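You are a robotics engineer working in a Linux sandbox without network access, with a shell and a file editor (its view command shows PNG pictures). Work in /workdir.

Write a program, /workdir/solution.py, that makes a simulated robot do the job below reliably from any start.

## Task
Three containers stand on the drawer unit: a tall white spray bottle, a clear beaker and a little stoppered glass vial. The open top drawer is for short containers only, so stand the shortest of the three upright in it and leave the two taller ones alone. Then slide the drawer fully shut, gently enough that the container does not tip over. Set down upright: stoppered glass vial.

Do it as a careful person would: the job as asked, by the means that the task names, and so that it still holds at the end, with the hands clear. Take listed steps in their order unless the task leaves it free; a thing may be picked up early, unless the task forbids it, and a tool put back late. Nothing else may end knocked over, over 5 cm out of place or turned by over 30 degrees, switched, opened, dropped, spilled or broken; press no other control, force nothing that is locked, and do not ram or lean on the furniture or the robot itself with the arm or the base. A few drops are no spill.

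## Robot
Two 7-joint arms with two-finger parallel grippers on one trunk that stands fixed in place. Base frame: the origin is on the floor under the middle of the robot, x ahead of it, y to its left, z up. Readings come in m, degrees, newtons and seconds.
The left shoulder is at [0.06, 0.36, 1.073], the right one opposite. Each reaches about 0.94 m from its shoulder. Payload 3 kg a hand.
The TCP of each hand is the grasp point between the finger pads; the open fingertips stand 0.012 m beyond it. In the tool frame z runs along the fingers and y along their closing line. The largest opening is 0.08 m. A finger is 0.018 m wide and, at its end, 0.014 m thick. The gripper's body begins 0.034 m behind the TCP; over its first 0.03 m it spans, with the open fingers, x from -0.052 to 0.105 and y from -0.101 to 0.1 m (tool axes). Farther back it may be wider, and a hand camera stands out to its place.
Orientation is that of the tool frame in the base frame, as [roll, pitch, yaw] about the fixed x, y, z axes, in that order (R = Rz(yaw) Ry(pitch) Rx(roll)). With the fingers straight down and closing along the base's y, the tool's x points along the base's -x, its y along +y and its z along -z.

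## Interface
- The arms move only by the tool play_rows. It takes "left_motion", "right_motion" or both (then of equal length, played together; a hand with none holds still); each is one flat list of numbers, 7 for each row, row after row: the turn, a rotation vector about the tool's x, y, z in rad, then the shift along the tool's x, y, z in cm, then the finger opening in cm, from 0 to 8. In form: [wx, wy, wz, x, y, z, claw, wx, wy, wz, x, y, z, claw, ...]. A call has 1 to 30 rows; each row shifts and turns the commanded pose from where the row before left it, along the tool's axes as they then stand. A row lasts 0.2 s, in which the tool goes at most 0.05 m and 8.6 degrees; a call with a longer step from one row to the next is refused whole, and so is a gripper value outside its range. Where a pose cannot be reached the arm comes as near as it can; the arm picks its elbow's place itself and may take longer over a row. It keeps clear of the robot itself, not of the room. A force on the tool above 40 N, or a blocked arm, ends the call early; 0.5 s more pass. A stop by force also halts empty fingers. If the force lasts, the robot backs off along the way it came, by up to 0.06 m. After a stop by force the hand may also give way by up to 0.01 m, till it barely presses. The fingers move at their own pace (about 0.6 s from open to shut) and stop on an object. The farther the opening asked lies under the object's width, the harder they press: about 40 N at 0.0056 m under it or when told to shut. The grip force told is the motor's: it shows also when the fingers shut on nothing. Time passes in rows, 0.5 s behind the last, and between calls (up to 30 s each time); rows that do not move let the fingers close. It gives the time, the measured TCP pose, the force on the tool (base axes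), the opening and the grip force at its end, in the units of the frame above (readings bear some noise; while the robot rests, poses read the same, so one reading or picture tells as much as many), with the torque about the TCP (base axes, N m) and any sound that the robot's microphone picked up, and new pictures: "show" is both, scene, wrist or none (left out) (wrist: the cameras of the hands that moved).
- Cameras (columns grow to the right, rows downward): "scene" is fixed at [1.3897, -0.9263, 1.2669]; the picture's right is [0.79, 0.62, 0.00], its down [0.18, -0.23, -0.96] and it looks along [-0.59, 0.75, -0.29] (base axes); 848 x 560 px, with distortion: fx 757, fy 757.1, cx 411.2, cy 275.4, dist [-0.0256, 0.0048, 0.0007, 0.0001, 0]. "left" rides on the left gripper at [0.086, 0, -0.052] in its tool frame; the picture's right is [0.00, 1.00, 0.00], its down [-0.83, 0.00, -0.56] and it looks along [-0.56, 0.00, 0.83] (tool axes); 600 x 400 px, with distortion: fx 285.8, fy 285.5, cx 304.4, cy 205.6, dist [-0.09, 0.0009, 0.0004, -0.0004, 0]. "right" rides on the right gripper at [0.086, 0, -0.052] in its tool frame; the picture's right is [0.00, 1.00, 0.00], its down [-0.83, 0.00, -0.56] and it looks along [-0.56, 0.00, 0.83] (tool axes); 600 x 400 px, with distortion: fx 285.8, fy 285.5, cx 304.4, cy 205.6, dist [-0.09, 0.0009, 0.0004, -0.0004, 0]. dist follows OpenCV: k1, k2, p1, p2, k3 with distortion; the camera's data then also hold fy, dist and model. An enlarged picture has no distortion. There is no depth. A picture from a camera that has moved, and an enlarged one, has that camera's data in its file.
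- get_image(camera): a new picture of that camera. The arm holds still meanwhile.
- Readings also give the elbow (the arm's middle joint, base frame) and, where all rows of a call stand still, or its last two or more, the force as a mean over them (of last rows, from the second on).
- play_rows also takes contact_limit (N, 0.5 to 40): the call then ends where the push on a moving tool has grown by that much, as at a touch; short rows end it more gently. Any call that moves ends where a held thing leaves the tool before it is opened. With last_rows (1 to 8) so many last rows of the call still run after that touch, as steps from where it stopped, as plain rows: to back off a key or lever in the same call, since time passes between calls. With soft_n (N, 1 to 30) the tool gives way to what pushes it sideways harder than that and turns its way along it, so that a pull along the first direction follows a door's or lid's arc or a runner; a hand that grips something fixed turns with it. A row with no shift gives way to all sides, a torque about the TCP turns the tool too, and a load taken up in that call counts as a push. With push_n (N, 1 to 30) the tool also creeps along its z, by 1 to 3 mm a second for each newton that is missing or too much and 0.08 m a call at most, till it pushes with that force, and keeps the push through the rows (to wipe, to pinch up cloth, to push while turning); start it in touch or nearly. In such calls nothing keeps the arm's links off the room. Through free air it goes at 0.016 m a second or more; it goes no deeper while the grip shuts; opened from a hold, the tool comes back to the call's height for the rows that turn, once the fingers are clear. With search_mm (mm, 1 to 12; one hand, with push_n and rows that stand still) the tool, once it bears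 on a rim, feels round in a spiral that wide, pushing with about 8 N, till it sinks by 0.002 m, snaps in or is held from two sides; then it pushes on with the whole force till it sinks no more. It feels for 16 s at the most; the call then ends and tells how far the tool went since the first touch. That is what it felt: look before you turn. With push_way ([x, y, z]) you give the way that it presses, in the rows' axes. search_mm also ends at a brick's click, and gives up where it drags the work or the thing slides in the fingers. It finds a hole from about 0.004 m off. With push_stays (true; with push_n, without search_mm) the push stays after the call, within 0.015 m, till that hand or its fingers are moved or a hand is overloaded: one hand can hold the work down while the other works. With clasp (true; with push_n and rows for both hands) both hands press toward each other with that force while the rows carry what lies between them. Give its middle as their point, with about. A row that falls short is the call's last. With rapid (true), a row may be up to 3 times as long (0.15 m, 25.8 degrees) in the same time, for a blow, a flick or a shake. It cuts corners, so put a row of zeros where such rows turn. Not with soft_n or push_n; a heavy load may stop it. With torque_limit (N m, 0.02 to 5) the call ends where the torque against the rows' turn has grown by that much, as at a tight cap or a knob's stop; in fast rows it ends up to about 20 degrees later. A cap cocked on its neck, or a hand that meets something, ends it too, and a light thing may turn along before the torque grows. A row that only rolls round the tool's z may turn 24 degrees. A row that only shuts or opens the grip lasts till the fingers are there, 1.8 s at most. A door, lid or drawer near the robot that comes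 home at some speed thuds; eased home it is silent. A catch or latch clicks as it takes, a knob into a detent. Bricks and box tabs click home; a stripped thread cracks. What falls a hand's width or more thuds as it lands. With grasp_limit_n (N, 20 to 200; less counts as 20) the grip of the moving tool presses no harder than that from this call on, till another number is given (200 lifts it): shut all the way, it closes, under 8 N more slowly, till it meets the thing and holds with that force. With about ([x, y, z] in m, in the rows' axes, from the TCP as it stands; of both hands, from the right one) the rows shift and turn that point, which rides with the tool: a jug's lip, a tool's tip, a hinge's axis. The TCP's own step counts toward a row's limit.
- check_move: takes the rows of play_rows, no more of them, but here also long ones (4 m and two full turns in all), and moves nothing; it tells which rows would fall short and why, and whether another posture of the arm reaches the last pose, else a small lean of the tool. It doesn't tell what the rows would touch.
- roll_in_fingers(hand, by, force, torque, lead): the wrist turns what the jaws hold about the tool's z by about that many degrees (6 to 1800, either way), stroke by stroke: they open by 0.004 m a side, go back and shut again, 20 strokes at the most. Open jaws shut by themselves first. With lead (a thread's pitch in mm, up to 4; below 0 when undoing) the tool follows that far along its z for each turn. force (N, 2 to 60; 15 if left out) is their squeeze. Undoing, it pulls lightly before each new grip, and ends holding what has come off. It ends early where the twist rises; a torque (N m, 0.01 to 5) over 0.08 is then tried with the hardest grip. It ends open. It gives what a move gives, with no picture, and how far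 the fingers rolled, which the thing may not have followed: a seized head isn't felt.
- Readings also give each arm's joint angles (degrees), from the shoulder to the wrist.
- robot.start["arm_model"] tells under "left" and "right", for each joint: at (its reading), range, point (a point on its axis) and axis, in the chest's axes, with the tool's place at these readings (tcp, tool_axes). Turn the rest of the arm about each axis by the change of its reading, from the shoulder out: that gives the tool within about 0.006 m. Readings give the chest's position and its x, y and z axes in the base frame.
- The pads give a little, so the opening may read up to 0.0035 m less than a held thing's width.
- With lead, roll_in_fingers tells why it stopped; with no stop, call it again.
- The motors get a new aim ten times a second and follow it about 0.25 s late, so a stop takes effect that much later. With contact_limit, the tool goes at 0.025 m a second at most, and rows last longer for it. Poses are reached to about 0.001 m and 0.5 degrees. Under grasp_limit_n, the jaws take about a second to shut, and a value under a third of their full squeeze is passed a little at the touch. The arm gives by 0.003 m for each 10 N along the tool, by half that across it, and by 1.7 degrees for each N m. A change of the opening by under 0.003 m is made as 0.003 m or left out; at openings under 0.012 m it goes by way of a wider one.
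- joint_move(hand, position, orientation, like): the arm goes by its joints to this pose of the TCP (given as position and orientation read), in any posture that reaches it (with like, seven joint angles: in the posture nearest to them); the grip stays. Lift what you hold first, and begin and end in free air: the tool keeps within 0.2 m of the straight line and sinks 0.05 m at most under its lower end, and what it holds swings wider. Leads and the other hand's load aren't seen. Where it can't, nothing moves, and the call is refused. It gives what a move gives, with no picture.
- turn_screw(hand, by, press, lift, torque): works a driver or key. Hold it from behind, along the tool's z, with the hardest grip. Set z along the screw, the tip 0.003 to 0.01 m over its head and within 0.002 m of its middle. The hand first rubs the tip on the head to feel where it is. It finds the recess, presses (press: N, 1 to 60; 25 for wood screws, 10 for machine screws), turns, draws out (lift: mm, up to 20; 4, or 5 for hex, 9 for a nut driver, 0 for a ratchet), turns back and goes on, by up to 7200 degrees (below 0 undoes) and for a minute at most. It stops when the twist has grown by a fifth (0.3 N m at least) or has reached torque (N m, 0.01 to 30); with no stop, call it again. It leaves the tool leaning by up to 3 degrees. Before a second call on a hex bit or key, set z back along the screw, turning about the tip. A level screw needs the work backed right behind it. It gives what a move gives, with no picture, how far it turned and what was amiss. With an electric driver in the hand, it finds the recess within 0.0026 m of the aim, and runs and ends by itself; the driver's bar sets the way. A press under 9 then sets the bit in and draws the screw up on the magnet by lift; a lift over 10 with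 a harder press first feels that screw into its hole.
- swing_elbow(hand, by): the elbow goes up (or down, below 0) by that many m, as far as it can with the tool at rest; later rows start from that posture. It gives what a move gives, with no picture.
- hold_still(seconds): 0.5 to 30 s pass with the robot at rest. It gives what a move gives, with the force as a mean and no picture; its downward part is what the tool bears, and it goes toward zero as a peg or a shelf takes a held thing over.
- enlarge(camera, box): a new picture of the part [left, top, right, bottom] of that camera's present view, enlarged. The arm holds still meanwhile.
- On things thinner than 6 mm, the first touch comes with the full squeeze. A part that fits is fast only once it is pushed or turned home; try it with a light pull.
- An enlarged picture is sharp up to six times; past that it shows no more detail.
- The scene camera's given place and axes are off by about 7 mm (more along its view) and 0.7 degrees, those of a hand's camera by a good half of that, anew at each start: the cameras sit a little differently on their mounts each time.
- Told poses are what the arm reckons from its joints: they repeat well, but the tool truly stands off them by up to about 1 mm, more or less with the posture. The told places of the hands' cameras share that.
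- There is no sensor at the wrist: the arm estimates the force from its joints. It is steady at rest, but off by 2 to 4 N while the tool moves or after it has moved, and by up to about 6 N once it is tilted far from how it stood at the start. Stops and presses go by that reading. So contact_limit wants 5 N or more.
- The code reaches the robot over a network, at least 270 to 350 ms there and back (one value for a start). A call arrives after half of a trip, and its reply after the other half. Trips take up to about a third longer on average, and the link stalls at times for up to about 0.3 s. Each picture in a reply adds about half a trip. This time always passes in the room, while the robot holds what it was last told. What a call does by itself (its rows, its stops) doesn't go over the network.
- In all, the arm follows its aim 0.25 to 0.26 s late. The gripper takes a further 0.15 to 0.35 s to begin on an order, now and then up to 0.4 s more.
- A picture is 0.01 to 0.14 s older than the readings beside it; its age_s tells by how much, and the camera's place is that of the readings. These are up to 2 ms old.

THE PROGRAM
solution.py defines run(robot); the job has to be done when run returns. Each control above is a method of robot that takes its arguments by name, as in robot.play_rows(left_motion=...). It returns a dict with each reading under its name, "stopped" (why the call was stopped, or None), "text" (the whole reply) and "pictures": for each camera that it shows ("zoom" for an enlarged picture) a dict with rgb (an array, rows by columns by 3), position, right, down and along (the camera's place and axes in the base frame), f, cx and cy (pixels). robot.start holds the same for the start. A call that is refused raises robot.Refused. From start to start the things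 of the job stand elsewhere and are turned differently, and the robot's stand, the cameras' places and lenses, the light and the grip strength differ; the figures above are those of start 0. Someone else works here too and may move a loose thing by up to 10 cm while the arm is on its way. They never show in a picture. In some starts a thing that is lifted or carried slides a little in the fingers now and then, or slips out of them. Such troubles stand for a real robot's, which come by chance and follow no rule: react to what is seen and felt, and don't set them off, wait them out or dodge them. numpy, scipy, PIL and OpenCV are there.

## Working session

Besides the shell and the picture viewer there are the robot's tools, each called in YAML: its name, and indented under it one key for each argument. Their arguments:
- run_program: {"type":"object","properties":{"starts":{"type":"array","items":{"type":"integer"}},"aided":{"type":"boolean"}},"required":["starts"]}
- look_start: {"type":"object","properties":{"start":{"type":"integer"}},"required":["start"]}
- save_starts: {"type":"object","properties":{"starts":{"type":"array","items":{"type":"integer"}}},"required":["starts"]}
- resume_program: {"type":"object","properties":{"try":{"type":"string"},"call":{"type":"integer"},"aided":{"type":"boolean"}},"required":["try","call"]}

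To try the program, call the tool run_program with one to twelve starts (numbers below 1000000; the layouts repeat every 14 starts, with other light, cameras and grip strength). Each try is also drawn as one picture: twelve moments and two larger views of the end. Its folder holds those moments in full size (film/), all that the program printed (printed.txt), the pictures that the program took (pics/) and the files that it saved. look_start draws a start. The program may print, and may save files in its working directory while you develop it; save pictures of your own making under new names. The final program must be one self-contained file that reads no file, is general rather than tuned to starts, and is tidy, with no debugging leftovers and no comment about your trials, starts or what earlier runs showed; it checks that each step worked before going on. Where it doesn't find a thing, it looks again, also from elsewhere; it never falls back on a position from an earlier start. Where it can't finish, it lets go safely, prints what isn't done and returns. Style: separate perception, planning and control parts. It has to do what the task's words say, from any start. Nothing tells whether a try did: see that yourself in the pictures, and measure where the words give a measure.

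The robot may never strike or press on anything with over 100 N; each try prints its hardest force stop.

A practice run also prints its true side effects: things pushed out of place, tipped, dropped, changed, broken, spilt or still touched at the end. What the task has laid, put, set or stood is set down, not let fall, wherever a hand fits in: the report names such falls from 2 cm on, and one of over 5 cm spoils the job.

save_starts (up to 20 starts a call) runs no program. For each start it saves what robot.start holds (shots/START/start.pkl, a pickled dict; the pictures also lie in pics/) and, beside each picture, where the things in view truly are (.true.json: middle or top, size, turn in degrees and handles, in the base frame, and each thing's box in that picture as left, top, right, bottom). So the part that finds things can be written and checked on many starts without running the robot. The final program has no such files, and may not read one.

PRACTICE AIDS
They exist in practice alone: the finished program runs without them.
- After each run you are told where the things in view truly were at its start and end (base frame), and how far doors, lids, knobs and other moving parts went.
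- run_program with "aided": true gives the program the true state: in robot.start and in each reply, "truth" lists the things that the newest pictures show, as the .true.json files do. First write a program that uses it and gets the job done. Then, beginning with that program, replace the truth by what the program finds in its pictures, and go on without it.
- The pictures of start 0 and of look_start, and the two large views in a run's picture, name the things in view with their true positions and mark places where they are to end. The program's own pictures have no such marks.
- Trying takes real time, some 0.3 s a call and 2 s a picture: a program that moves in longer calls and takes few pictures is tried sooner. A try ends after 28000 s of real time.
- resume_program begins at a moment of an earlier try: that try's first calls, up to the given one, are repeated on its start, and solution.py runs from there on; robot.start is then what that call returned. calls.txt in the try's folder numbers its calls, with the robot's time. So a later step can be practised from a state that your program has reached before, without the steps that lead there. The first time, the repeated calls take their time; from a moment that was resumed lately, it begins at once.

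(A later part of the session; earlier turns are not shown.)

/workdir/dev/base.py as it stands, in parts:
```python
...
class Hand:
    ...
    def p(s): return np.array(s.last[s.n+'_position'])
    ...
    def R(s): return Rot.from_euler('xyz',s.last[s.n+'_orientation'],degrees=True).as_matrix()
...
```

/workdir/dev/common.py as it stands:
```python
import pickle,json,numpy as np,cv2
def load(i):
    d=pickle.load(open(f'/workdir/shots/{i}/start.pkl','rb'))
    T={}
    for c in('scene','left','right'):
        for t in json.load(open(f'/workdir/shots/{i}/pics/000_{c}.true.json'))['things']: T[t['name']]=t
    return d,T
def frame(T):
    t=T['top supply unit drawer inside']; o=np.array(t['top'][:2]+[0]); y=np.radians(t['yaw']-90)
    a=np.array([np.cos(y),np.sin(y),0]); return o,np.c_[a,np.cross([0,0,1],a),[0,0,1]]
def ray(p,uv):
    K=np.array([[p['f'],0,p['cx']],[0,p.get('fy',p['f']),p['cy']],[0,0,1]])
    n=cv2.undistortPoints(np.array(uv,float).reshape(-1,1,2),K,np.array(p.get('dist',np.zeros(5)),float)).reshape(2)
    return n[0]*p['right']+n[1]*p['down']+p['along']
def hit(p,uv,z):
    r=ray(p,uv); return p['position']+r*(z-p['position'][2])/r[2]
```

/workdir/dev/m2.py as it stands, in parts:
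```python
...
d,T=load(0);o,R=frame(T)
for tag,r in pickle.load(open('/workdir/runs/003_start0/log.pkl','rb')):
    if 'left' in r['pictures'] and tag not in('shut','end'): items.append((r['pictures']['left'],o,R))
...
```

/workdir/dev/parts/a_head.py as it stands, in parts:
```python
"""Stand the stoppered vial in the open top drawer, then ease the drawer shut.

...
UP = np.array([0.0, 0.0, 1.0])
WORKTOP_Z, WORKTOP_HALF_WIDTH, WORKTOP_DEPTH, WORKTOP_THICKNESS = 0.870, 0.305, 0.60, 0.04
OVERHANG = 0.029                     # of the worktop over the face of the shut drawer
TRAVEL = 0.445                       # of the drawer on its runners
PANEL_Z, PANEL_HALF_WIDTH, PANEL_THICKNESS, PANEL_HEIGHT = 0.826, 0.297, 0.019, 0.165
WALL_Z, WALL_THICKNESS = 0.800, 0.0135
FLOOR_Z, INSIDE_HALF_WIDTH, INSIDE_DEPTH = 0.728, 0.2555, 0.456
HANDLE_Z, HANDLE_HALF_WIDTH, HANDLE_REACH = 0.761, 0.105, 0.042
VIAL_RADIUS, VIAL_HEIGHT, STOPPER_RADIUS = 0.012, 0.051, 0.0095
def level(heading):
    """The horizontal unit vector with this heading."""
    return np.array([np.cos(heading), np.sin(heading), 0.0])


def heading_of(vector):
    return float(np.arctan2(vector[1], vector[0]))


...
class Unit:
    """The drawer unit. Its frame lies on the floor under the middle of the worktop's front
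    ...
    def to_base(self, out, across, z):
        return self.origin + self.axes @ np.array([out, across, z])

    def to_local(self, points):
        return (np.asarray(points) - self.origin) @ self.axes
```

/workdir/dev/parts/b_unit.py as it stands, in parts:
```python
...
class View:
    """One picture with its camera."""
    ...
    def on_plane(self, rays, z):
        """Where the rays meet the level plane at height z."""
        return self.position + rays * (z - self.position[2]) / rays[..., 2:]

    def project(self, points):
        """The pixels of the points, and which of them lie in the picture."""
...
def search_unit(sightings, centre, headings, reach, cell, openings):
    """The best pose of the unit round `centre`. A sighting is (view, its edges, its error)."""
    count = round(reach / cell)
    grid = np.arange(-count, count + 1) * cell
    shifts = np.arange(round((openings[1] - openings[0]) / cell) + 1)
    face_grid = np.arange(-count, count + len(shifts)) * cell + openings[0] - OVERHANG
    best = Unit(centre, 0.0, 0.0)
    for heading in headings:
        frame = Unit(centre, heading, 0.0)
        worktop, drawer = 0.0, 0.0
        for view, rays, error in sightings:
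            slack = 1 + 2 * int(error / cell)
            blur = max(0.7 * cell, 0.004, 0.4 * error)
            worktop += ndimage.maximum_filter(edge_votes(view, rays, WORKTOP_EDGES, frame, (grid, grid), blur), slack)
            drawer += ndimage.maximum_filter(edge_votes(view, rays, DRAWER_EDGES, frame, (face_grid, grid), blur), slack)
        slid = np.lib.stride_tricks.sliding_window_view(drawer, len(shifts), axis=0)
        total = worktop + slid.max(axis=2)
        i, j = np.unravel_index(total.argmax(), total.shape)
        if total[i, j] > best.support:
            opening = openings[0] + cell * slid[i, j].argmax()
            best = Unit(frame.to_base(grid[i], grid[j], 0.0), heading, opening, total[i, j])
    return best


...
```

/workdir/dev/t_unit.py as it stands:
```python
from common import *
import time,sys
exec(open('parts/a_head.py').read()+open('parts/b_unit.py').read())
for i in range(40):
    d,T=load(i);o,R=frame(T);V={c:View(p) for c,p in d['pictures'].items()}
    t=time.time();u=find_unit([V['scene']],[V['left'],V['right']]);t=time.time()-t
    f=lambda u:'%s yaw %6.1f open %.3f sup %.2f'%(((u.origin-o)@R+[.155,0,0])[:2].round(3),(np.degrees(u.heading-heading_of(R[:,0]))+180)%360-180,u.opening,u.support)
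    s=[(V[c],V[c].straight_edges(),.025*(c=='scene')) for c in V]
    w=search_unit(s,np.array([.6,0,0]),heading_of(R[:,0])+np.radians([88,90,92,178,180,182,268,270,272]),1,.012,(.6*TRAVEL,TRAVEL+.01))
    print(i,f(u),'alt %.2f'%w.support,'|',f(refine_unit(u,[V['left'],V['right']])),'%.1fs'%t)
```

```bash
cd /workdir/dev; python3 - <<'E'
s=open('parts/b_unit.py').read()
s=s.replace("""        total = worktop + slid.max(axis=2)
""","""        faces_robot = grid < frame.to_local(np.zeros(3))[0]
        total = (worktop + slid.max(axis=2)) * faces_robot[:, None]
""")
open('parts/b_unit.py','w').write(s)
E
cat > parts/c_vial.py <<'E'

@dataclass(frozen=True)
class Surface:
    """A level rectangle on which the vial can be, with its bounds in the unit's frame."""
    name: str
    z: float
    out: tuple
    across: tuple


def worktop_of(unit):
    return Surface("worktop", WORKTOP_Z, (-WORKTOP_DEPTH, 0.0), (-WORKTOP_HALF_WIDTH, WORKTOP_HALF_WIDTH))


def drawer_floor_of(unit):
    return Surface("drawer", FLOOR_Z, (unit.inner_front - INSIDE_DEPTH, unit.inner_front),
                   (-INSIDE_HALF_WIDTH, INSIDE_HALF_WIDTH))


@dataclass(frozen=True)
class Vial:
    """The vial as seen: the middle of its foot, and the way from there to its stopper."""
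    foot: np.ndarray
    axis: np.ndarray
    surface: Surface
    score: float

    @property
    def upright(self):
        return self.axis[2] > 0.9


def clear_of_fingers(view, points):
    """Which of the points a hand's camera shows beyond its own fingers."""
    local = (points - view.position) @ view.axes.T
    return view.project(points)[1] & (local[..., 1] < 0.27 * local[..., 2])


def plan_view(view, unit, out, across, z, cell):
    """A level rectangle as seen from straight above: its points, their shade, and which are seen."""
    grids = np.meshgrid(np.arange(*out, cell), np.arange(*across, cell), [z], indexing="ij")
    points = unit.origin + np.concatenate(grids, axis=-1) @ unit.axes.T
    pixels = view.project(points)[0].astype(np.float32)
    pixels_per_cell = cell * view.lens[0, 0] / abs(view.position[2] - z)
    smooth = cv2.GaussianBlur(view.shade, (0, 0), max(0.3, 0.5 * pixels_per_cell))
    shade = cv2.remap(smooth, pixels, None, cv2.INTER_LINEAR, borderMode=cv2.BORDER_REPLICATE)
    return points, shade, clear_of_fingers(view, points)


def shifted(image, offset):
    """The image as sampled `offset` (rows, columns) away from each pixel."""
    move = np.array([[1, 0, offset[1]], [0, 1, offset[0]]], np.float32)
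    return cv2.warpAffine(image, move, image.shape[::-1], flags=cv2.INTER_LINEAR | cv2.WARP_INVERSE_MAP,
                          borderMode=cv2.BORDER_REPLICATE)


def dark_disc_score(shade, radius, rim):
    """How sharply the shade rises outward all round a circle about each pixel."""
    steps = []
    for angle in np.linspace(0, 2 * np.pi, 16, endpoint=False):
        inner, outer = (shifted(shade, level(angle) * (radius + side * rim)) for side in (-1, 1))
        steps.append(outer - inner - 0.5 * np.abs(inner - shade))
    return np.sort(steps, axis=0)[1:10].mean(axis=0)


def find_standing_vial(view, unit, surface):
    """The best match for the dark round stopper of a vial that stands on the surface."""
    z, cell = surface.z + VIAL_HEIGHT, 0.001
    if view.position[2] < z + 0.05:
        return None
    points, shade, seen = plan_view(view, unit, surface.out, surface.across, z, cell)
    rim = max(0.0016, 1.8 * (view.position[2] - z) / view.lens[0, 0])
    score = np.where(seen, dark_disc_score(shade, STOPPER_RADIUS / cell, rim / cell), -1.0)
    i, j = np.unravel_index(score.argmax(), score.shape)
    if score[i, j] < 0.04:
        return None
    window = np.s_[max(i - 3, 0):i + 4, max(j - 3, 0):j + 4]
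    weights = np.maximum(score[window] - 0.5 * score[i, j], 0)
    centre = np.tensordot(weights, points[window], 2) / weights.sum()
    return Vial(at_height(centre, surface.z), UP, surface, float(score[i, j]))


def find_clutter(view, unit, vial):
    """Points on the sharp outlines of the other things on the worktop; its reflections are soft."""
    fine = cv2.GaussianBlur(view.shade, (0, 0), 1.0)
    sharp = np.abs(fine - cv2.GaussianBlur(fine, (0, 0), 2.5)) > 0.035
    labels, _ = ndimage.label(sharp, np.ones((3, 3)))
    sharp &= np.bincount(labels.ravel())[labels] > 30
    pixels = np.argwhere(sharp)[::5, ::-1]
    if not len(pixels):
        return np.zeros((0, 3))
    rays = view.rays(pixels)
    rays = rays[rays[:, 2] < -0.1]
    points = view.on_plane(rays, WORKTOP_Z + 0.01)
    out, across, _ = unit.to_local(points).T
    to_vial = vial.foot + vial.axis * VIAL_HEIGHT / 2 - view.position
    beside_vial = np.linalg.norm(np.cross(rays, to_vial), axis=1) / np.linalg.norm(rays, axis=1)
    return points[(out < -0.025) & (out > 0.025 - WORKTOP_DEPTH) & (np.abs(across) < WORKTOP_HALF_WIDTH - 0.03)
                  & (beside_vial > (0.024 if vial.upright else 0.036)) & clear_of_fingers(view, points)]

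E
cat > parts/d_plan.py <<'E'

# ======================================================================================
# Planning
# ======================================================================================

def wrapped(angle):
    return (angle + np.pi) % (2 * np.pi) - np.pi


@dataclass(frozen=True)
class Pose:
    """A pose of the TCP with the closing line level. The hand's camera stands out toward `heading`;
    a positive tilt swings the fingers from straight down toward it, which lifts the camera."""
    position: np.ndarray
    heading: float
    tilt: float

    @property
    def axes(self):
        return tool_axes(self.heading, self.tilt)

    @property
    def numbers(self):
        return np.array([*self.position, self.heading, self.tilt])

    def moved(self, shift):
        return replace(self, position=self.position + shift)

    def backed(self, distance):
        return self.moved(-distance * self.axes[:, 2])

    def at_height(self, z):
        return replace(self, position=at_height(self.position, z))


def tool_axes(heading, tilt):
    ch, sh, ct, st = np.cos(heading), np.sin(heading), np.cos(tilt), np.sin(tilt)
    rows = [[ct * ch, sh, st * ch], [ct * sh, -ch, st * sh], [st, 0 * st, -ct]]
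    return np.moveaxis(np.array(rows), (0, 1), (-2, -1))


def box_points(xs, ys, zs):
    return np.array(list(itertools.product(xs, ys, zs)))


CAMERA_IN_TOOL = np.array([0.086, 0.0, -0.052])
FINGER_HALF_WIDTH, FINGER_THICKNESS, FINGERTIP = 0.009, 0.014, 0.012
HAND_POINTS = np.vstack([
    box_points((-0.02, 0.02), np.linspace(-0.1, 0.1, 15), (-0.034,)),
    box_points((-0.032, 0.0, 0.032), np.linspace(-0.102, 0.102, 15), (-0.055, -0.075, -0.1)),
    box_points((-0.052,), (-0.02, 0.0, 0.02), (-0.036, -0.055, -0.075)),
    box_points((0.07, 0.087, 0.105), (-0.015, 0.015), (-0.036, -0.052, -0.07))])


def finger_points(opening):
    sides = [side * (opening / 2 + depth) for side in (-1, 1) for depth in (0.0, FINGER_THICKNESS)]
    roots = [side * (opening / 2 + 0.026) for side in (-1, 1)]
    widths = (-FINGER_HALF_WIDTH, FINGER_HALF_WIDTH)
    return np.vstack([box_points(widths, sides, (-0.008, 0.008)), box_points(widths, roots, (-0.03,))])


class ArmModel:
    """The kinematics of one arm, for many postures (rows of joint angles) at once."""

    def __init__(self, start, side):
        model = start["arm_model"][side]
        chest, chest_axes = np.array(start["chest position"]), np.array(start["chest axes"])
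        self.home = np.radians(model["at"])
        self.low, self.high = np.radians(model["range"]).T
        self.points = chest + np.array([*model["point"], model["tcp"]]) @ chest_axes
        self.axes = np.array(model["axis"]) @ chest_axes
        self.tool = Rotation.from_euler("xyz", start[f"{side}_orientation"], degrees=True).as_matrix()
        self.shoulder = self.points[0]

    def forward(self, joints):
        """The places of the seven joints and the TCP, the joints' axes and the tool's axes."""
        turn = np.tile(np.eye(3), (len(joints), 1, 1))
        points, axes = [np.tile(self.shoulder, (len(joints), 1))], []
        for k, axis in enumerate(self.axes):
            axes.append(turn @ axis)
            turn = turn @ Rotation.from_rotvec(np.outer(joints[:, k] - self.home[k], axis)).as_matrix()
            points.append(points[-1] + turn @ (self.points[k + 1] - self.points[k]))
        return np.stack(points, axis=1), np.stack(axes, axis=1), turn @ self.tool

    def guess(self, poses):
        """The elbow-up posture of the start, swung round toward each pose."""
        reach = poses[:, :3] - self.shoulder
        swing = wrapped(np.arctan2(reach[:, 1], reach[:, 0]) - heading_of(self.points[7] - self.shoulder))
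        joints = np.tile(self.home, (len(poses), 1))
        joints[:, 0] += swing * np.sign(self.axes[0, 2])
        joints[:, 6] += (poses[:, 3] - heading_of(self.tool[:, 0]) - swing) * np.sign(self.axes[6, 2])
        middle = (self.low[6] + self.high[6]) / 2
        joints[:, 6] = middle + wrapped(joints[:, 6] - middle)
        return np.clip(joints, self.low, self.high)

    def solve(self, joints, poses, rounds):
        """Postures near the given ones that reach the poses, and by how much they miss them."""
        goal_axes = tool_axes(poses[:, 3], poses[:, 4])
        for _ in range(rounds):
            points, axes, tool = self.forward(joints)
            turn = Rotation.from_matrix(goal_axes @ tool.transpose(0, 2, 1)).as_rotvec()
            error = np.hstack([poses[:, :3] - points[:, 7], 0.3 * turn])
            effects = np.concatenate([np.cross(axes, points[:, 7:] - points[:, :7]), 0.3 * axes], axis=2)
            damped = effects.transpose(0, 2, 1) @ effects + 2e-4 * np.eye(6)
            step = (effects @ np.linalg.solve(damped, error[..., None]))[..., 0]
            step /= np.maximum(1, np.abs(step).max(axis=1, keepdims=True) / 0.25)
            joints = np.clip(joints + step, self.low, self.high)
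        return joints, np.linalg.norm(error, axis=1)

    def link_spheres(self, joints):
        """The middles of spheres of LINK_RADIUS that cover the arm from the elbow to the hand."""
        points, axes, tool = self.forward(joints)
        elbow, wrist, flange = points[:, 3], points[:, 4], points[:, 6]
        spheres = [elbow + share * (wrist - elbow) for share in (0.0, 0.25, 0.5)]
        spheres += [elbow + share * (wrist - elbow) + side * axes[:, 5]
                    for share in (0.75, 1.0) for side in (-0.05, 0.05)]
        spheres += [flange + depth * tool[:, :, 2] for depth in (-0.025, 0.03, 0.075)]
        return np.stack(spheres, axis=1)

    def column_spheres(self):
        return self.shoulder - np.outer(np.arange(0.0, 0.4, 0.05), UP)


LINK_RADIUS = 0.058


def furniture_boxes(unit, opening):
    """The unit as boxes ((out), (across), (up)) in its own frame."""
    face = opening - OVERHANG
    front = face - PANEL_THICKNESS
    back = front - WALL_THICKNESS - INSIDE_DEPTH
    inner, outer = INSIDE_HALF_WIDTH, INSIDE_HALF_WIDTH + WALL_THICKNESS
    width, under = (-WORKTOP_HALF_WIDTH, WORKTOP_HALF_WIDTH), FLOOR_Z - 0.05
    handle = (-HANDLE_HALF_WIDTH, HANDLE_HALF_WIDTH)
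    return np.array([
        [(-WORKTOP_DEPTH, 0.0), width, (WORKTOP_Z - WORKTOP_THICKNESS, WORKTOP_Z)],
        [(-WORKTOP_DEPTH, HANDLE_REACH - OVERHANG), width, (0.0, PANEL_Z - PANEL_HEIGHT - 0.04)],
        [(-WORKTOP_DEPTH, back), width, (0.0, WORKTOP_Z)],
        [(back, front), (-outer, outer), (under, FLOOR_Z)],
        [(back, front), (inner, outer), (under, WALL_Z)],
        [(back, front), (-outer, -inner), (under, WALL_Z)],
        [(front - WALL_THICKNESS, front), (-outer, outer), (under, WALL_Z)],
        [(front, face), (-PANEL_HALF_WIDTH, PANEL_HALF_WIDTH), (PANEL_Z - PANEL_HEIGHT, PANEL_Z)],
        [(face, face + HANDLE_REACH), handle, (HANDLE_Z - 0.006, HANDLE_Z + 0.006)]])


def gap_to_boxes(points, boxes):
    """For each set of points, its least distance to the boxes; negative inside one."""
    gaps = np.full(len(points), np.inf)
    for box in boxes:
        beyond = np.maximum(box[:, 0] - points, points - box[:, 1])
        gap = np.linalg.norm(np.maximum(beyond, 0), axis=-1) + np.minimum(beyond.max(axis=-1), 0)
        gaps = np.minimum(gaps, gap.min(axis=1))
    return gaps


@dataclass
class Plan:
    """Named poses in their order, the cost of choosing them, and the posture to begin in."""
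    poses: dict
    cost: float
    joints: np.ndarray = None

    def __getitem__(self, name):
        return self.poses[name]


GRIP_HEIGHT = 0.020                  # of the pads over the vial's foot: on the glass, under its shoulder
GRIP_OPENING = 0.056
TRAVEL_Z = WORKTOP_Z + 0.17          # the hand may swing about at this height


class Planner:
    """Chooses, for one arm, ways that it can reach and that keep it clear of everything else."""

    def __init__(self, model, unit, other_arm):
        self.model, self.unit = model, unit
        self.robot_spheres = np.vstack([model.column_spheres(), other_arm])

    def bearing(self, point):
        return heading_of(point - self.model.shoulder)

    def ease(self, joints, poses, miss, opening):
        """1 for a posture with room to spare, 0 or less for one that can't be used."""
        model, unit, boxes = self.model, self.unit, furniture_boxes(self.unit, opening)
        links = model.link_spheres(joints)
        hand = poses[:, None, :3] + HAND_POINTS @ tool_axes(poses[:, 3], poses[:, 4]).transpose(0, 2, 1)
        moving = np.concatenate([links, hand[:, ::7]], axis=1)
        to_robot = np.linalg.norm(moving[:, :, None] - self.robot_spheres, axis=-1).min(axis=(1, 2))
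        to_limits = np.degrees(np.minimum(joints - model.low, model.high - joints).min(axis=1))
        stretch = np.linalg.norm(links[:, 5:7].mean(axis=1) - model.shoulder, axis=1)
        return np.min([np.where(miss < 0.003, 1.0, -1.0), (to_limits - 2) / 12, (0.712 - stretch) / 0.025,
                       (gap_to_boxes(unit.to_local(links), boxes) - LINK_RADIUS - 0.008) / 0.035,
                       (gap_to_boxes(unit.to_local(hand), boxes) - 0.002) / 0.012,
                       (to_robot - 0.15) / 0.08], axis=0)

    def choose(self, plans, openings=None):
        """The best usable one of the plans, or None. `openings`: the drawer's, at each of the poses."""
        if not plans:
            return None
        ways = np.array([[pose.numbers for pose in plan.poses.values()] for plan in plans])
        ways[..., 3] = np.unwrap(ways[..., 3], axis=1)
        openings = openings or [self.unit.opening] * ways.shape[1]
        first, miss = self.model.solve(self.model.guess(ways[:, 0]), ways[:, 0], 25)
        joints, ease = first.copy(), self.ease(first, ways[:, 0], miss, openings[0])
        for k, share in itertools.product(range(1, ways.shape[1]), (1 / 3, 2 / 3, 1.0)):
            alive = np.flatnonzero(ease > 0)
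            if not len(alive):
                return None
            poses = ways[alive, k - 1] + share * (ways[alive, k] - ways[alive, k - 1])
            joints[alive], miss = self.model.solve(joints[alive], poses, 6)
            opening = openings[k - 1] + share * (openings[k] - openings[k - 1])
            ease[alive] = np.minimum(ease[alive], self.ease(joints[alive], poses, miss, opening))
        best = np.argmax(np.where(ease > 0, ease - [plan.cost for plan in plans], -np.inf))
        self.last_ease = ease[best]  #DEV
        return replace(plans[best], joints=first[best]) if ease[best] > 0 else None

    def look_at(self, target, distance, swing=0.0):
        """A pose from which the hand's camera looks down at the target."""
        plans = []
        for turn, tilt in itertools.product(np.radians(np.arange(-45, 46, 15)), np.radians(np.arange(10, 71, 6))):
            pose = Pose(target, self.bearing(target) + turn, tilt)
            sight = pose.axes @ np.array([-0.48, 0.0, 0.877])
            pose = pose.moved(-distance * sight - pose.axes @ CAMERA_IN_TOOL)
            plans.append(Plan({"look": pose}, 0.5 * abs(turn - swing) + abs(tilt - np.radians(38))))
        return self.choose(plans)

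    def drawer_spots(self):
        """Places to stand the vial on the open part of the drawer's floor, with their costs."""
        middle = self.unit.inner_front / 2
        return [(self.unit.to_base(middle + out, across, FLOOR_Z), 1.5 * np.hypot(out, across))
                for out in (-0.04, 0.0, 0.04) for across in (-0.1, -0.05, 0.0, 0.05, 0.1)]

    def transfer(self, vial, clutter):
        """Takes the standing vial by its body and stands it in the drawer."""
        plans = []
        for turn, tilt in itertools.product(np.radians(np.arange(-60, 61, 10)), np.radians((14, 22, 30, 36, 42, 48))):
            grip = Pose(vial.foot + GRIP_HEIGHT * UP, self.bearing(vial.foot) + turn, tilt)
            cost = 0.4 * abs(turn) + abs(tilt - np.radians(36)) + crowding(grip, clutter)
            for spot, spot_cost in self.drawer_spots():
                down = Pose(spot + GRIP_HEIGHT * UP, self.bearing(spot), tilt)
                lifted = grip.moved(lift_over(clutter, vial.foot, spot) * UP)
                plans.append(Plan({"above": grip.backed(0.06).moved(0.06 * UP), "grip": grip, "lifted": lifted,
                                   "over": down.at_height(lifted.position[2]), "down": down}, cost + spot_cost))
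        return self.choose(plans)

    def push(self, final_opening):
        """Pushes the drawer in with the side of the shut fingers, on its handle or its face's rim."""
        unit, plans = self.unit, []
        stroke = (unit.opening - final_opening) * -unit.out
        spots = [(HANDLE_REACH - 0.006, across, HANDLE_Z, 0.006, tilt, 0.0)
                 for across in (-0.06, -0.03, 0.0, 0.03, 0.06) for tilt in (42, 48)]
        spots += [(0.0, across, PANEL_Z - 0.004, 0.0, tilt, 0.1)
                  for across in np.arange(-0.24, 0.25, 0.06) for tilt in (0, 12)]
        own_side = np.sign(unit.to_local(self.model.shoulder)[1])
        for (out, across, z, radius, tilt, cost), turn in itertools.product(spots, np.radians((-10, 0, 10))):
            if across * own_side < -1e-6 or (radius and unit.opening > 0.6 * TRAVEL):
                continue
            touch = Pose(unit.to_base(unit.face + out, across, z), unit.heading + turn, -np.radians(tilt))
            touch = touch.moved((FINGER_HALF_WIDTH + radius) * touch.axes[:, 0])
            ready = touch.moved(0.035 * unit.out)
            plans.append(Plan({"above": ready.at_height(TRAVEL_Z), "ready": ready, "touch": touch,
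                               "home": touch.moved(stroke)}, cost + abs(turn) + 0.3 * abs(across)))
        return self.choose(plans, [unit.opening] * 3 + [final_opening])


def crowding(grip, clutter):
    """The cost of a grip that brings the fingers or the hand near other things."""
    if not len(clutter):
        return 0.0
    cost = 0.0
    for points, room, weight in ((finger_points(GRIP_OPENING), 0.02, 2.0), (HAND_POINTS[:30], 0.03, 0.6)):
        outline = (grip.position + points @ grip.axes.T)[:, None, :2]
        cost += weight * max(0.0, 1 - np.linalg.norm(outline - clutter[:, :2], axis=-1).min() / room)
    return cost


def lift_over(clutter, begin, end):
    """How far to lift the vial for a carry from `begin` to `end`."""
    way = (end - begin)[:2]
    offsets = clutter[:, :2] - begin[:2]
    aside = offsets - np.outer(np.clip(offsets @ way / max(way @ way, 1e-9), 0, 1), way)
    return 0.045 if (np.linalg.norm(aside, axis=1) < 0.04).any() else 0.02

E
cat > t_plan.py <<'E'
from common import *
import time,sys
exec(''.join(open(f'parts/{n}.py').read() for n in('a_head','b_unit','c_vial','d_plan')))
np.set_printoptions(precision=3,suppress=True,linewidth=200)
d,T=load(0);o,R=frame(T);u=Unit(o-.155*R[:,0],heading_of(R[:,0]),.445)
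for tag,r in pickle.load(open('/workdir/runs/003_start0/log.pkl','rb')):
    if 'left' in r['pictures']:
        v=View(r['pictures']['left']);t=time.time()
        print(tag,[(x.foot,round(x.score,2),len(find_clutter(v,u,x))) if x else None for x in [find_standing_vial(v,u,s(u)) for s in(worktop_of,drawer_floor_of)]],round(time.time()-t,2))
for i in (0,1,3,6,7,9,10,11):
    d,T=load(i);o,R=frame(T);u=Unit(o-.155*R[:,0],heading_of(R[:,0]),.445)
    m=ArmModel(d,'left');P=Planner(m,u,ArmModel(d,'right').column_spheres())
    def show(n,p,k,t):
        print(i,n,None if p is None else ' '.join('%s %s h%.0f t%.0f'%(x,u.to_local(p[x].position),np.degrees(wrapped(p[x].heading-P.bearing(p[x].position))),np.degrees(p[x].tilt)) for x in k)+' q%s ease %.2f %.1fs'%(np.degrees(p.joints).round(),P.last_ease,time.time()-t))
    t=time.time();show('look',P.look_at(u.to_base(-.14,-.08,.87),.33),['look'],t)
    v=Vial(at_height(T['stoppered vial']['centre'],.87),UP,worktop_of(u),1)
    t=time.time();show('tr',P.transfer(v,np.zeros((0,3))),['grip','down'],t)
    t=time.time();show('p1',P.push(.22),['touch'],t)
    P.unit=replace(u,opening=.22);t=time.time();show('p2',P.push(0),['touch'],t)
E
export OPENBLAS_NUM_THREADS=1; python3 t_plan.py; python3 t_unit.py | awk '{for(i=1;i<=NF;i++){if($i=="alt"){printf "%s/%s ",$(i-1),$(i+1)}}}'
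```

```text
far [(array([0.935, 0.265, 0.87 ]), 0.42, 1056), None] 0.31
mid [(array([0.933, 0.265, 0.87 ]), 0.58, 1106), None] 0.23
near [(array([0.932, 0.265, 0.87 ]), 0.45, 736), None] 0.25
at [None, None] 0.24
held [None, None] 0.26
lift [None, None] 0.26
over [None, None] 0.3
low [None, None] 0.11
down [None, None] 0.13
open [None, None] 0.14
back [None, (array([0.747, 0.042, 0.728]), 0.38, 0)] 0.15
up [None, (array([0.749, 0.042, 0.728]), 0.62, 20)] 0.33
above [None, (array([0.707, 0.028, 0.728]), 0.14, 0)] 0.38
front [None, None] 0.13
shut [None, None] 0.16
end [(array([0.682, 0.362, 0.87 ]), 0.1, 0), (array([0.719, 0.33 , 0.728]), 0.14, 0)] 0.35
0 look look [-0.076 -0.153  1.098] h0 t40 q[  -0.   19.    4.  105.   -3.   16. -178.] ease 1.00 0.0s
0 tr None
0 p1 None
0 p2 None
1 look look [-0.083 -0.159  1.098] h0 t40 q[   5.    9.    4.  119.   -2.   12. -179.] ease 1.00 0.0s
1 tr None
1 p1 None
1 p2 None
3 look look [-0.076 -0.153  1.098] h0 t40 q[   4.   19.   -0.  105.    0.   16. -180.] ease 1.00 0.0s
3 tr None
3 p1 None
3 p2 None
6 look look [-0.09  -0.163  1.098] h0 t40 q[  10.   11.    4.  116.   -2.   13. -178.] ease 1.00 0.0s
6 tr None
6 p1 None
6 p2 None
7 look look [-0.092 -0.164  1.098] h0 t40 q[  10.    0.    6.  130.   -0.    9. -180.] ease 1.00 0.0s
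7 tr None
7 p1 None
7 p2 None
9 look look [-0.064 -0.141  1.098] h0 t40 q[ -48.  -27.   -5.  158.   -7.    9. -175.] ease 1.00 0.0s
9 tr None
9 p1 None
9 p2 None
10 look look [-0.076 -0.153  1.098] h0 t40 q[   4.   19.   -1.  105.    1.   16. -180.] ease 1.00 0.0s
10 tr None
10 p1 None
10 p2 None
11 look look [-0.092 -0.164  1.098] h0 t40 q[  13.    0.    3.  130.   -0.    9. -180.] ease 1.00 0.0s
11 tr None
11 p1 None
11 p2 None
6.32/3.53 6.21/3.07 7.54/3.85 7.23/3.75 8.63/4.18 7.45/3.91 6.94/3.62 6.30/3.15 8.37/4.12 5.77/3.74 6.45/3.21 5.47/3.09 8.53/4.00 8.03/3.51 8.72/3.75 8.02/4.14 6.57/3.10 7.59/3.71 7.54/3.53 7.98/3.82 7.69/3.88 6.13/3.47 8.04/4.02 6.19/4.18 8.01/4.08 8.87/3.84 8.25/3.96 7.82/3.18 7.36/3.76 8.88/3.90 7.96/3.95 9.69/4.24 7.01/3.42 8.26/3.55 8.40/3.79 6.62/3.71 7.94/3.52 7.78/4.39 9.07/3.96 5.82/3.46 
```

```bash
cd /workdir/dev; cat > t_dbg.py <<'E'
from common import *
src=''.join(open(f'parts/{n}.py').read() for n in('a_head','b_unit','c_vial','d_plan'))
src=src.replace('return np.min([np.where(miss','return dbg([np.where(miss')
def dbg(x,axis):
    x=np.array(x);k=x.min(0).argmax();print(x.shape,x[:,k].round(2));return x.min(0)
exec(src)
d,T=load(0);o,R=frame(T);u=Unit(o-.155*R[:,0],heading_of(R[:,0]),.445)
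m=ArmModel(d,'left');P=Planner(m,u,ArmModel(d,'right').column_spheres())
v=Vial(at_height(T['stoppered vial']['centre'],.87),UP,worktop_of(u),1)
print(P.transfer(v,np.zeros((0,3))))
print(P.push(.22))
E
python3 t_dbg.py
```

```text
(6, 1170) [ 1.    1.03  1.46  2.5  11.26  2.21]
(6, 510) [1.   1.02 1.17 1.44 8.15 2.21]
(6, 450) [1.   2.4  0.86 0.37 5.04 2.21]
(6, 390) [ 1.    2.21 -0.08 -0.7   1.93  2.21]
None
(6, 30) [ 1.    2.73 11.6   5.06 20.53  1.99]
(6, 30) [ 1.    2.63 12.57  3.03 14.49  1.89]
(6, 28) [ 1.    2.44 13.06  1.07  8.47  1.84]
(6, 26) [ 1.    0.16  7.82 -0.39  3.18  2.21]
None
```

```bash
cd /workdir/dev; sed -i 's/for depth in (-0.025, 0.03, 0.075)/for depth in (-0.125, -0.075, -0.03)/' parts/d_plan.py; export OPENBLAS_NUM_THREADS=1; python3 t_plan.py | tail -32 | grep -v look
```

```text
0 tr grip [-0.134 -0.028  0.89 ] h0 t36 down [0.192 0.05  0.748] h0 t36 q[   4.   44.    3.   76.   -4.   23. -178.] ease 0.86 1.4s
0 p1 touch [ 0.425 -0.     0.822] h-90 t-0 q[45. 32.  4. 78. -2. 70. 95.] ease 1.00 0.1s
0 p2 None
1 tr grip [-0.133 -0.142  0.89 ] h0 t36 down [0.192 0.05  0.748] h0 t36 q[   3.   19.    3.  119.   -4.    6. -177.] ease 1.00 2.5s
1 p1 touch [ 0.425 -0.     0.822] h-82 t-0 q[ 53.  35.   5.  73.  -3.  72. 102.] ease 1.00 0.1s
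1 p2 None
3 tr grip [-0.134 -0.006  0.89 ] h0 t42 down [0.192 0.05  0.748] h0 t42 q[   7.   46.   -0.   77.    0.   15. -180.] ease 0.55 1.2s
3 p1 touch [ 0.425 -0.     0.822] h-90 t-0 q[48. 32. -0. 78.  0. 70. 93.] ease 1.00 0.1s
3 p2 None
6 tr grip [-0.133 -0.153  0.89 ] h0 t36 down [0.192 0.05  0.748] h0 t36 q[   9.   20.    2.  118.   -4.    6. -177.] ease 1.00 2.7s
6 p1 touch [ 0.425 -0.06   0.822] h-78 t-0 q[ 57.  35.   4.  73.  -2.  72. 106.] ease 0.84 0.1s
6 p2 None
7 tr grip [-0.133 -0.024  0.89 ] h0 t36 down [0.192 0.05  0.748] h0 t36 q[  14.   26.    4.  108.   -5.   10. -176.] ease 1.00 2.3s
7 p1 touch [ 0.425 -0.002  0.822] h-84 t-0 q[ 60.  41.   5.  63.  -4.  76. 100.] ease 1.00 0.1s
7 p2 None
9 tr grip [-0.134 -0.063  0.89 ] h10 t36 down [0.192 0.1   0.748] h0 t36 q[ -62.   -1.    7.  144.  -53.    3. -124.] ease 1.00 2.5s
9 p1 touch [ 0.425 -0.002  0.822] h-85 t-0 q[ 26. -12.  -7. 137.  -2.  55. 101.] ease 1.00 0.1s
9 p2 None
10 tr grip [-0.178 -0.1    0.89 ] h0 t36 down [0.192 0.05  0.748] h0 t36 q[   1.   39.   -1.   85.    1.   19. -180.] ease 1.00 2.3s
10 p1 touch [ 0.425 -0.     0.822] h-89 t-0 q[49. 32. -1. 78.  0. 70. 93.] ease 1.00 0.1s
10 p2 None
11 tr grip [-0.133 -0.167  0.89 ] h0 t36 down [0.192 0.05  0.748] h0 t36 q[  10.    8.    2.  135.   -2.    0. -178.] ease 1.00 3.1s
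11 p1 touch [ 0.425 -0.002  0.822] h-84 t-0 q[ 62.  41.   3.  63.  -2.  76. 100.] ease 1.00 0.1s
11 p2 None
```

```bash
cd /workdir/dev; sed -i '/^print/d' t_dbg.py; echo "P.unit=replace(u,opening=.22);print(P.push(0))" >> t_dbg.py; python3 t_dbg.py
```

```text
(6, 48) [ 1.    1.03  4.78  8.2  20.44  2.21]
(6, 47) [ 1.    3.16 11.3   5.97 14.49  2.02]
(6, 35) [ 1.    2.97 11.75  3.93  8.47  1.97]
(6, 30) [ 1.    3.   11.69  1.93  2.5   1.98]
(6, 30) [ 1.    3.07 11.52  1.83  2.34  2.  ]
(6, 30) [ 1.    3.14 11.33  1.76  2.33  2.02]
(6, 30) [ 1.    3.22 11.14  1.72  2.33  2.04]
(6, 30) [1.   3.82 9.75 1.72 2.33 2.19]
(6, 30) [1.   3.52 2.71 1.3  0.65 2.21]
(6, 15) [ 1.    4.74  7.23  0.33 -1.2   2.21]
None
```

```bash
cd /workdir/dev; sed -i "s/^exec(src)/exec(src.replace('for tilt in (0, 12)','for tilt in ()'))/" t_dbg.py; python3 t_dbg.py
```

```text
(6, 18) [ 1.    1.03  4.78  8.2  20.44  2.21]
(6, 17) [ 1.    0.56  3.99  5.89 13.56  2.21]
(6, 5) [ 1.   -0.03  3.75  3.97  7.67  2.21]
None
```

```bash
cd /workdir/dev; cat >> t_dbg.py <<'E'
np.set_printoptions(precision=3,suppress=True,linewidth=200)
for flip in(0,1):
  for tilt in (42,48,60):
    print(flip,tilt)
    h,t=(u.heading+np.pi,np.radians(tilt)) if flip else (u.heading,-np.radians(tilt))
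    q=None
    for out,z in((.27,1.04),(.27,.9),(.27,.75),(.15,.75),(.02,.75)):
        p=Pose(u.to_base(out,-.06,z),h,t).numbers[None]
        q,miss=m.solve(m.guess(p) if q is None else q,p,30); print(np.degrees(q).round(),miss,np.linalg.norm(m.forward(q)[0][0,4]-m.shoulder).round(3))
E
python3 t_dbg.py; grep "allow a turn" ../runs/003_start0/printed.txt | head -3
```

```text
(6, 18) [ 1.    1.03  4.78  8.2  20.44  2.21]
(6, 17) [ 1.    0.56  3.99  5.89 13.56  2.21]
(6, 5) [ 1.   -0.03  3.75  3.97  7.67  2.21]
None
0 42
[[ 29.  23.  15.  97. -52.  69. 112.]] [0.] 0.589
[[ 38.  34.   3. 100. -55.  58. 119.]] [0.012] 0.579
[[ 61.  54. -25.  96. -37.  39. 119.]] [0.009] 0.595
[[ 51.  58. -27.  91. -37.  33. 113.]] [0.] 0.61
[[ 37.  65. -26.  78. -35.  30. 102.]] [0.] 0.648
0 48
[[ 30.  24.  16.  97. -59.  72. 115.]] [0.] 0.588
[[ 45.  35.  -3. 100. -57.  59. 119.]] [0.028] 0.58
[[ 70.  59. -34.  95. -31.  39. 119.]] [0.008] 0.596
[[ 59.  63. -36.  91. -32.  32. 114.]] [0.] 0.609
[[ 45.  69. -35.  79. -31.  29. 105.]] [0.] 0.646
0 60
[[ 33.  26.  15.  98. -69.  79. 119.]] [0.013] 0.588
[[ 54.  38. -10.  98. -63.  65. 119.]] [0.058] 0.585
[[ 82.  71. -46.  93. -23.  42. 119.]] [0.01] 0.604
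[[ 71.  74. -49.  90. -24.  33. 117.]] [0.] 0.613
[[ 56.  79. -50.  79. -24.  28. 111.]] [0.] 0.646
1 42
[[ 29.  23.  15.  97. -52.  69. -69.]] [0.] 0.589
[[ 31.  34.  12. 100. -59.  61. -57.]] [0.] 0.581
[[ 33.  52.   8.  93. -67.  54. -47.]] [0.] 0.605
[[ 25.  54.   5.  88. -69.  48. -54.]] [0.] 0.62
[[ 16.  62.   3.  75. -67.  43. -66.]] [0.] 0.656
1 48
[[ 30.  24.  16.  97. -58.  72. -65.]] [0.] 0.588
[[ 31.  36.  13.  99. -65.  65. -53.]] [0.] 0.583
[[ 34.  53.  10.  91. -72.  60. -43.]] [0.] 0.609
[[ 26.  55.   6.  87. -75.  53. -49.]] [0.] 0.622
[[ 17.  62.   3.  75. -75.  47. -59.]] [0.] 0.656
1 60
[[ 31.  27.  19.  97. -70.  80. -58.]] [0.] 0.588
[[ 32.  39.  16.  97. -76.  76. -47.]] [0.] 0.589
[[ 35.  57.  13.  88. -81.  73. -38.]] [0.] 0.619
[[ 27.  58.   9.  86. -86.  64. -42.]] [0.] 0.628
[[ 19.  64.   5.  75. -89.  56. -49.]] [0.] 0.658
left joints allow a turn about the tool's z of: [50.0, -330.0]
left joints allow a turn about the tool's z of: [190.0, -360.0]
left joints allow a turn about the tool's z of: [170.0, -270.0]
```

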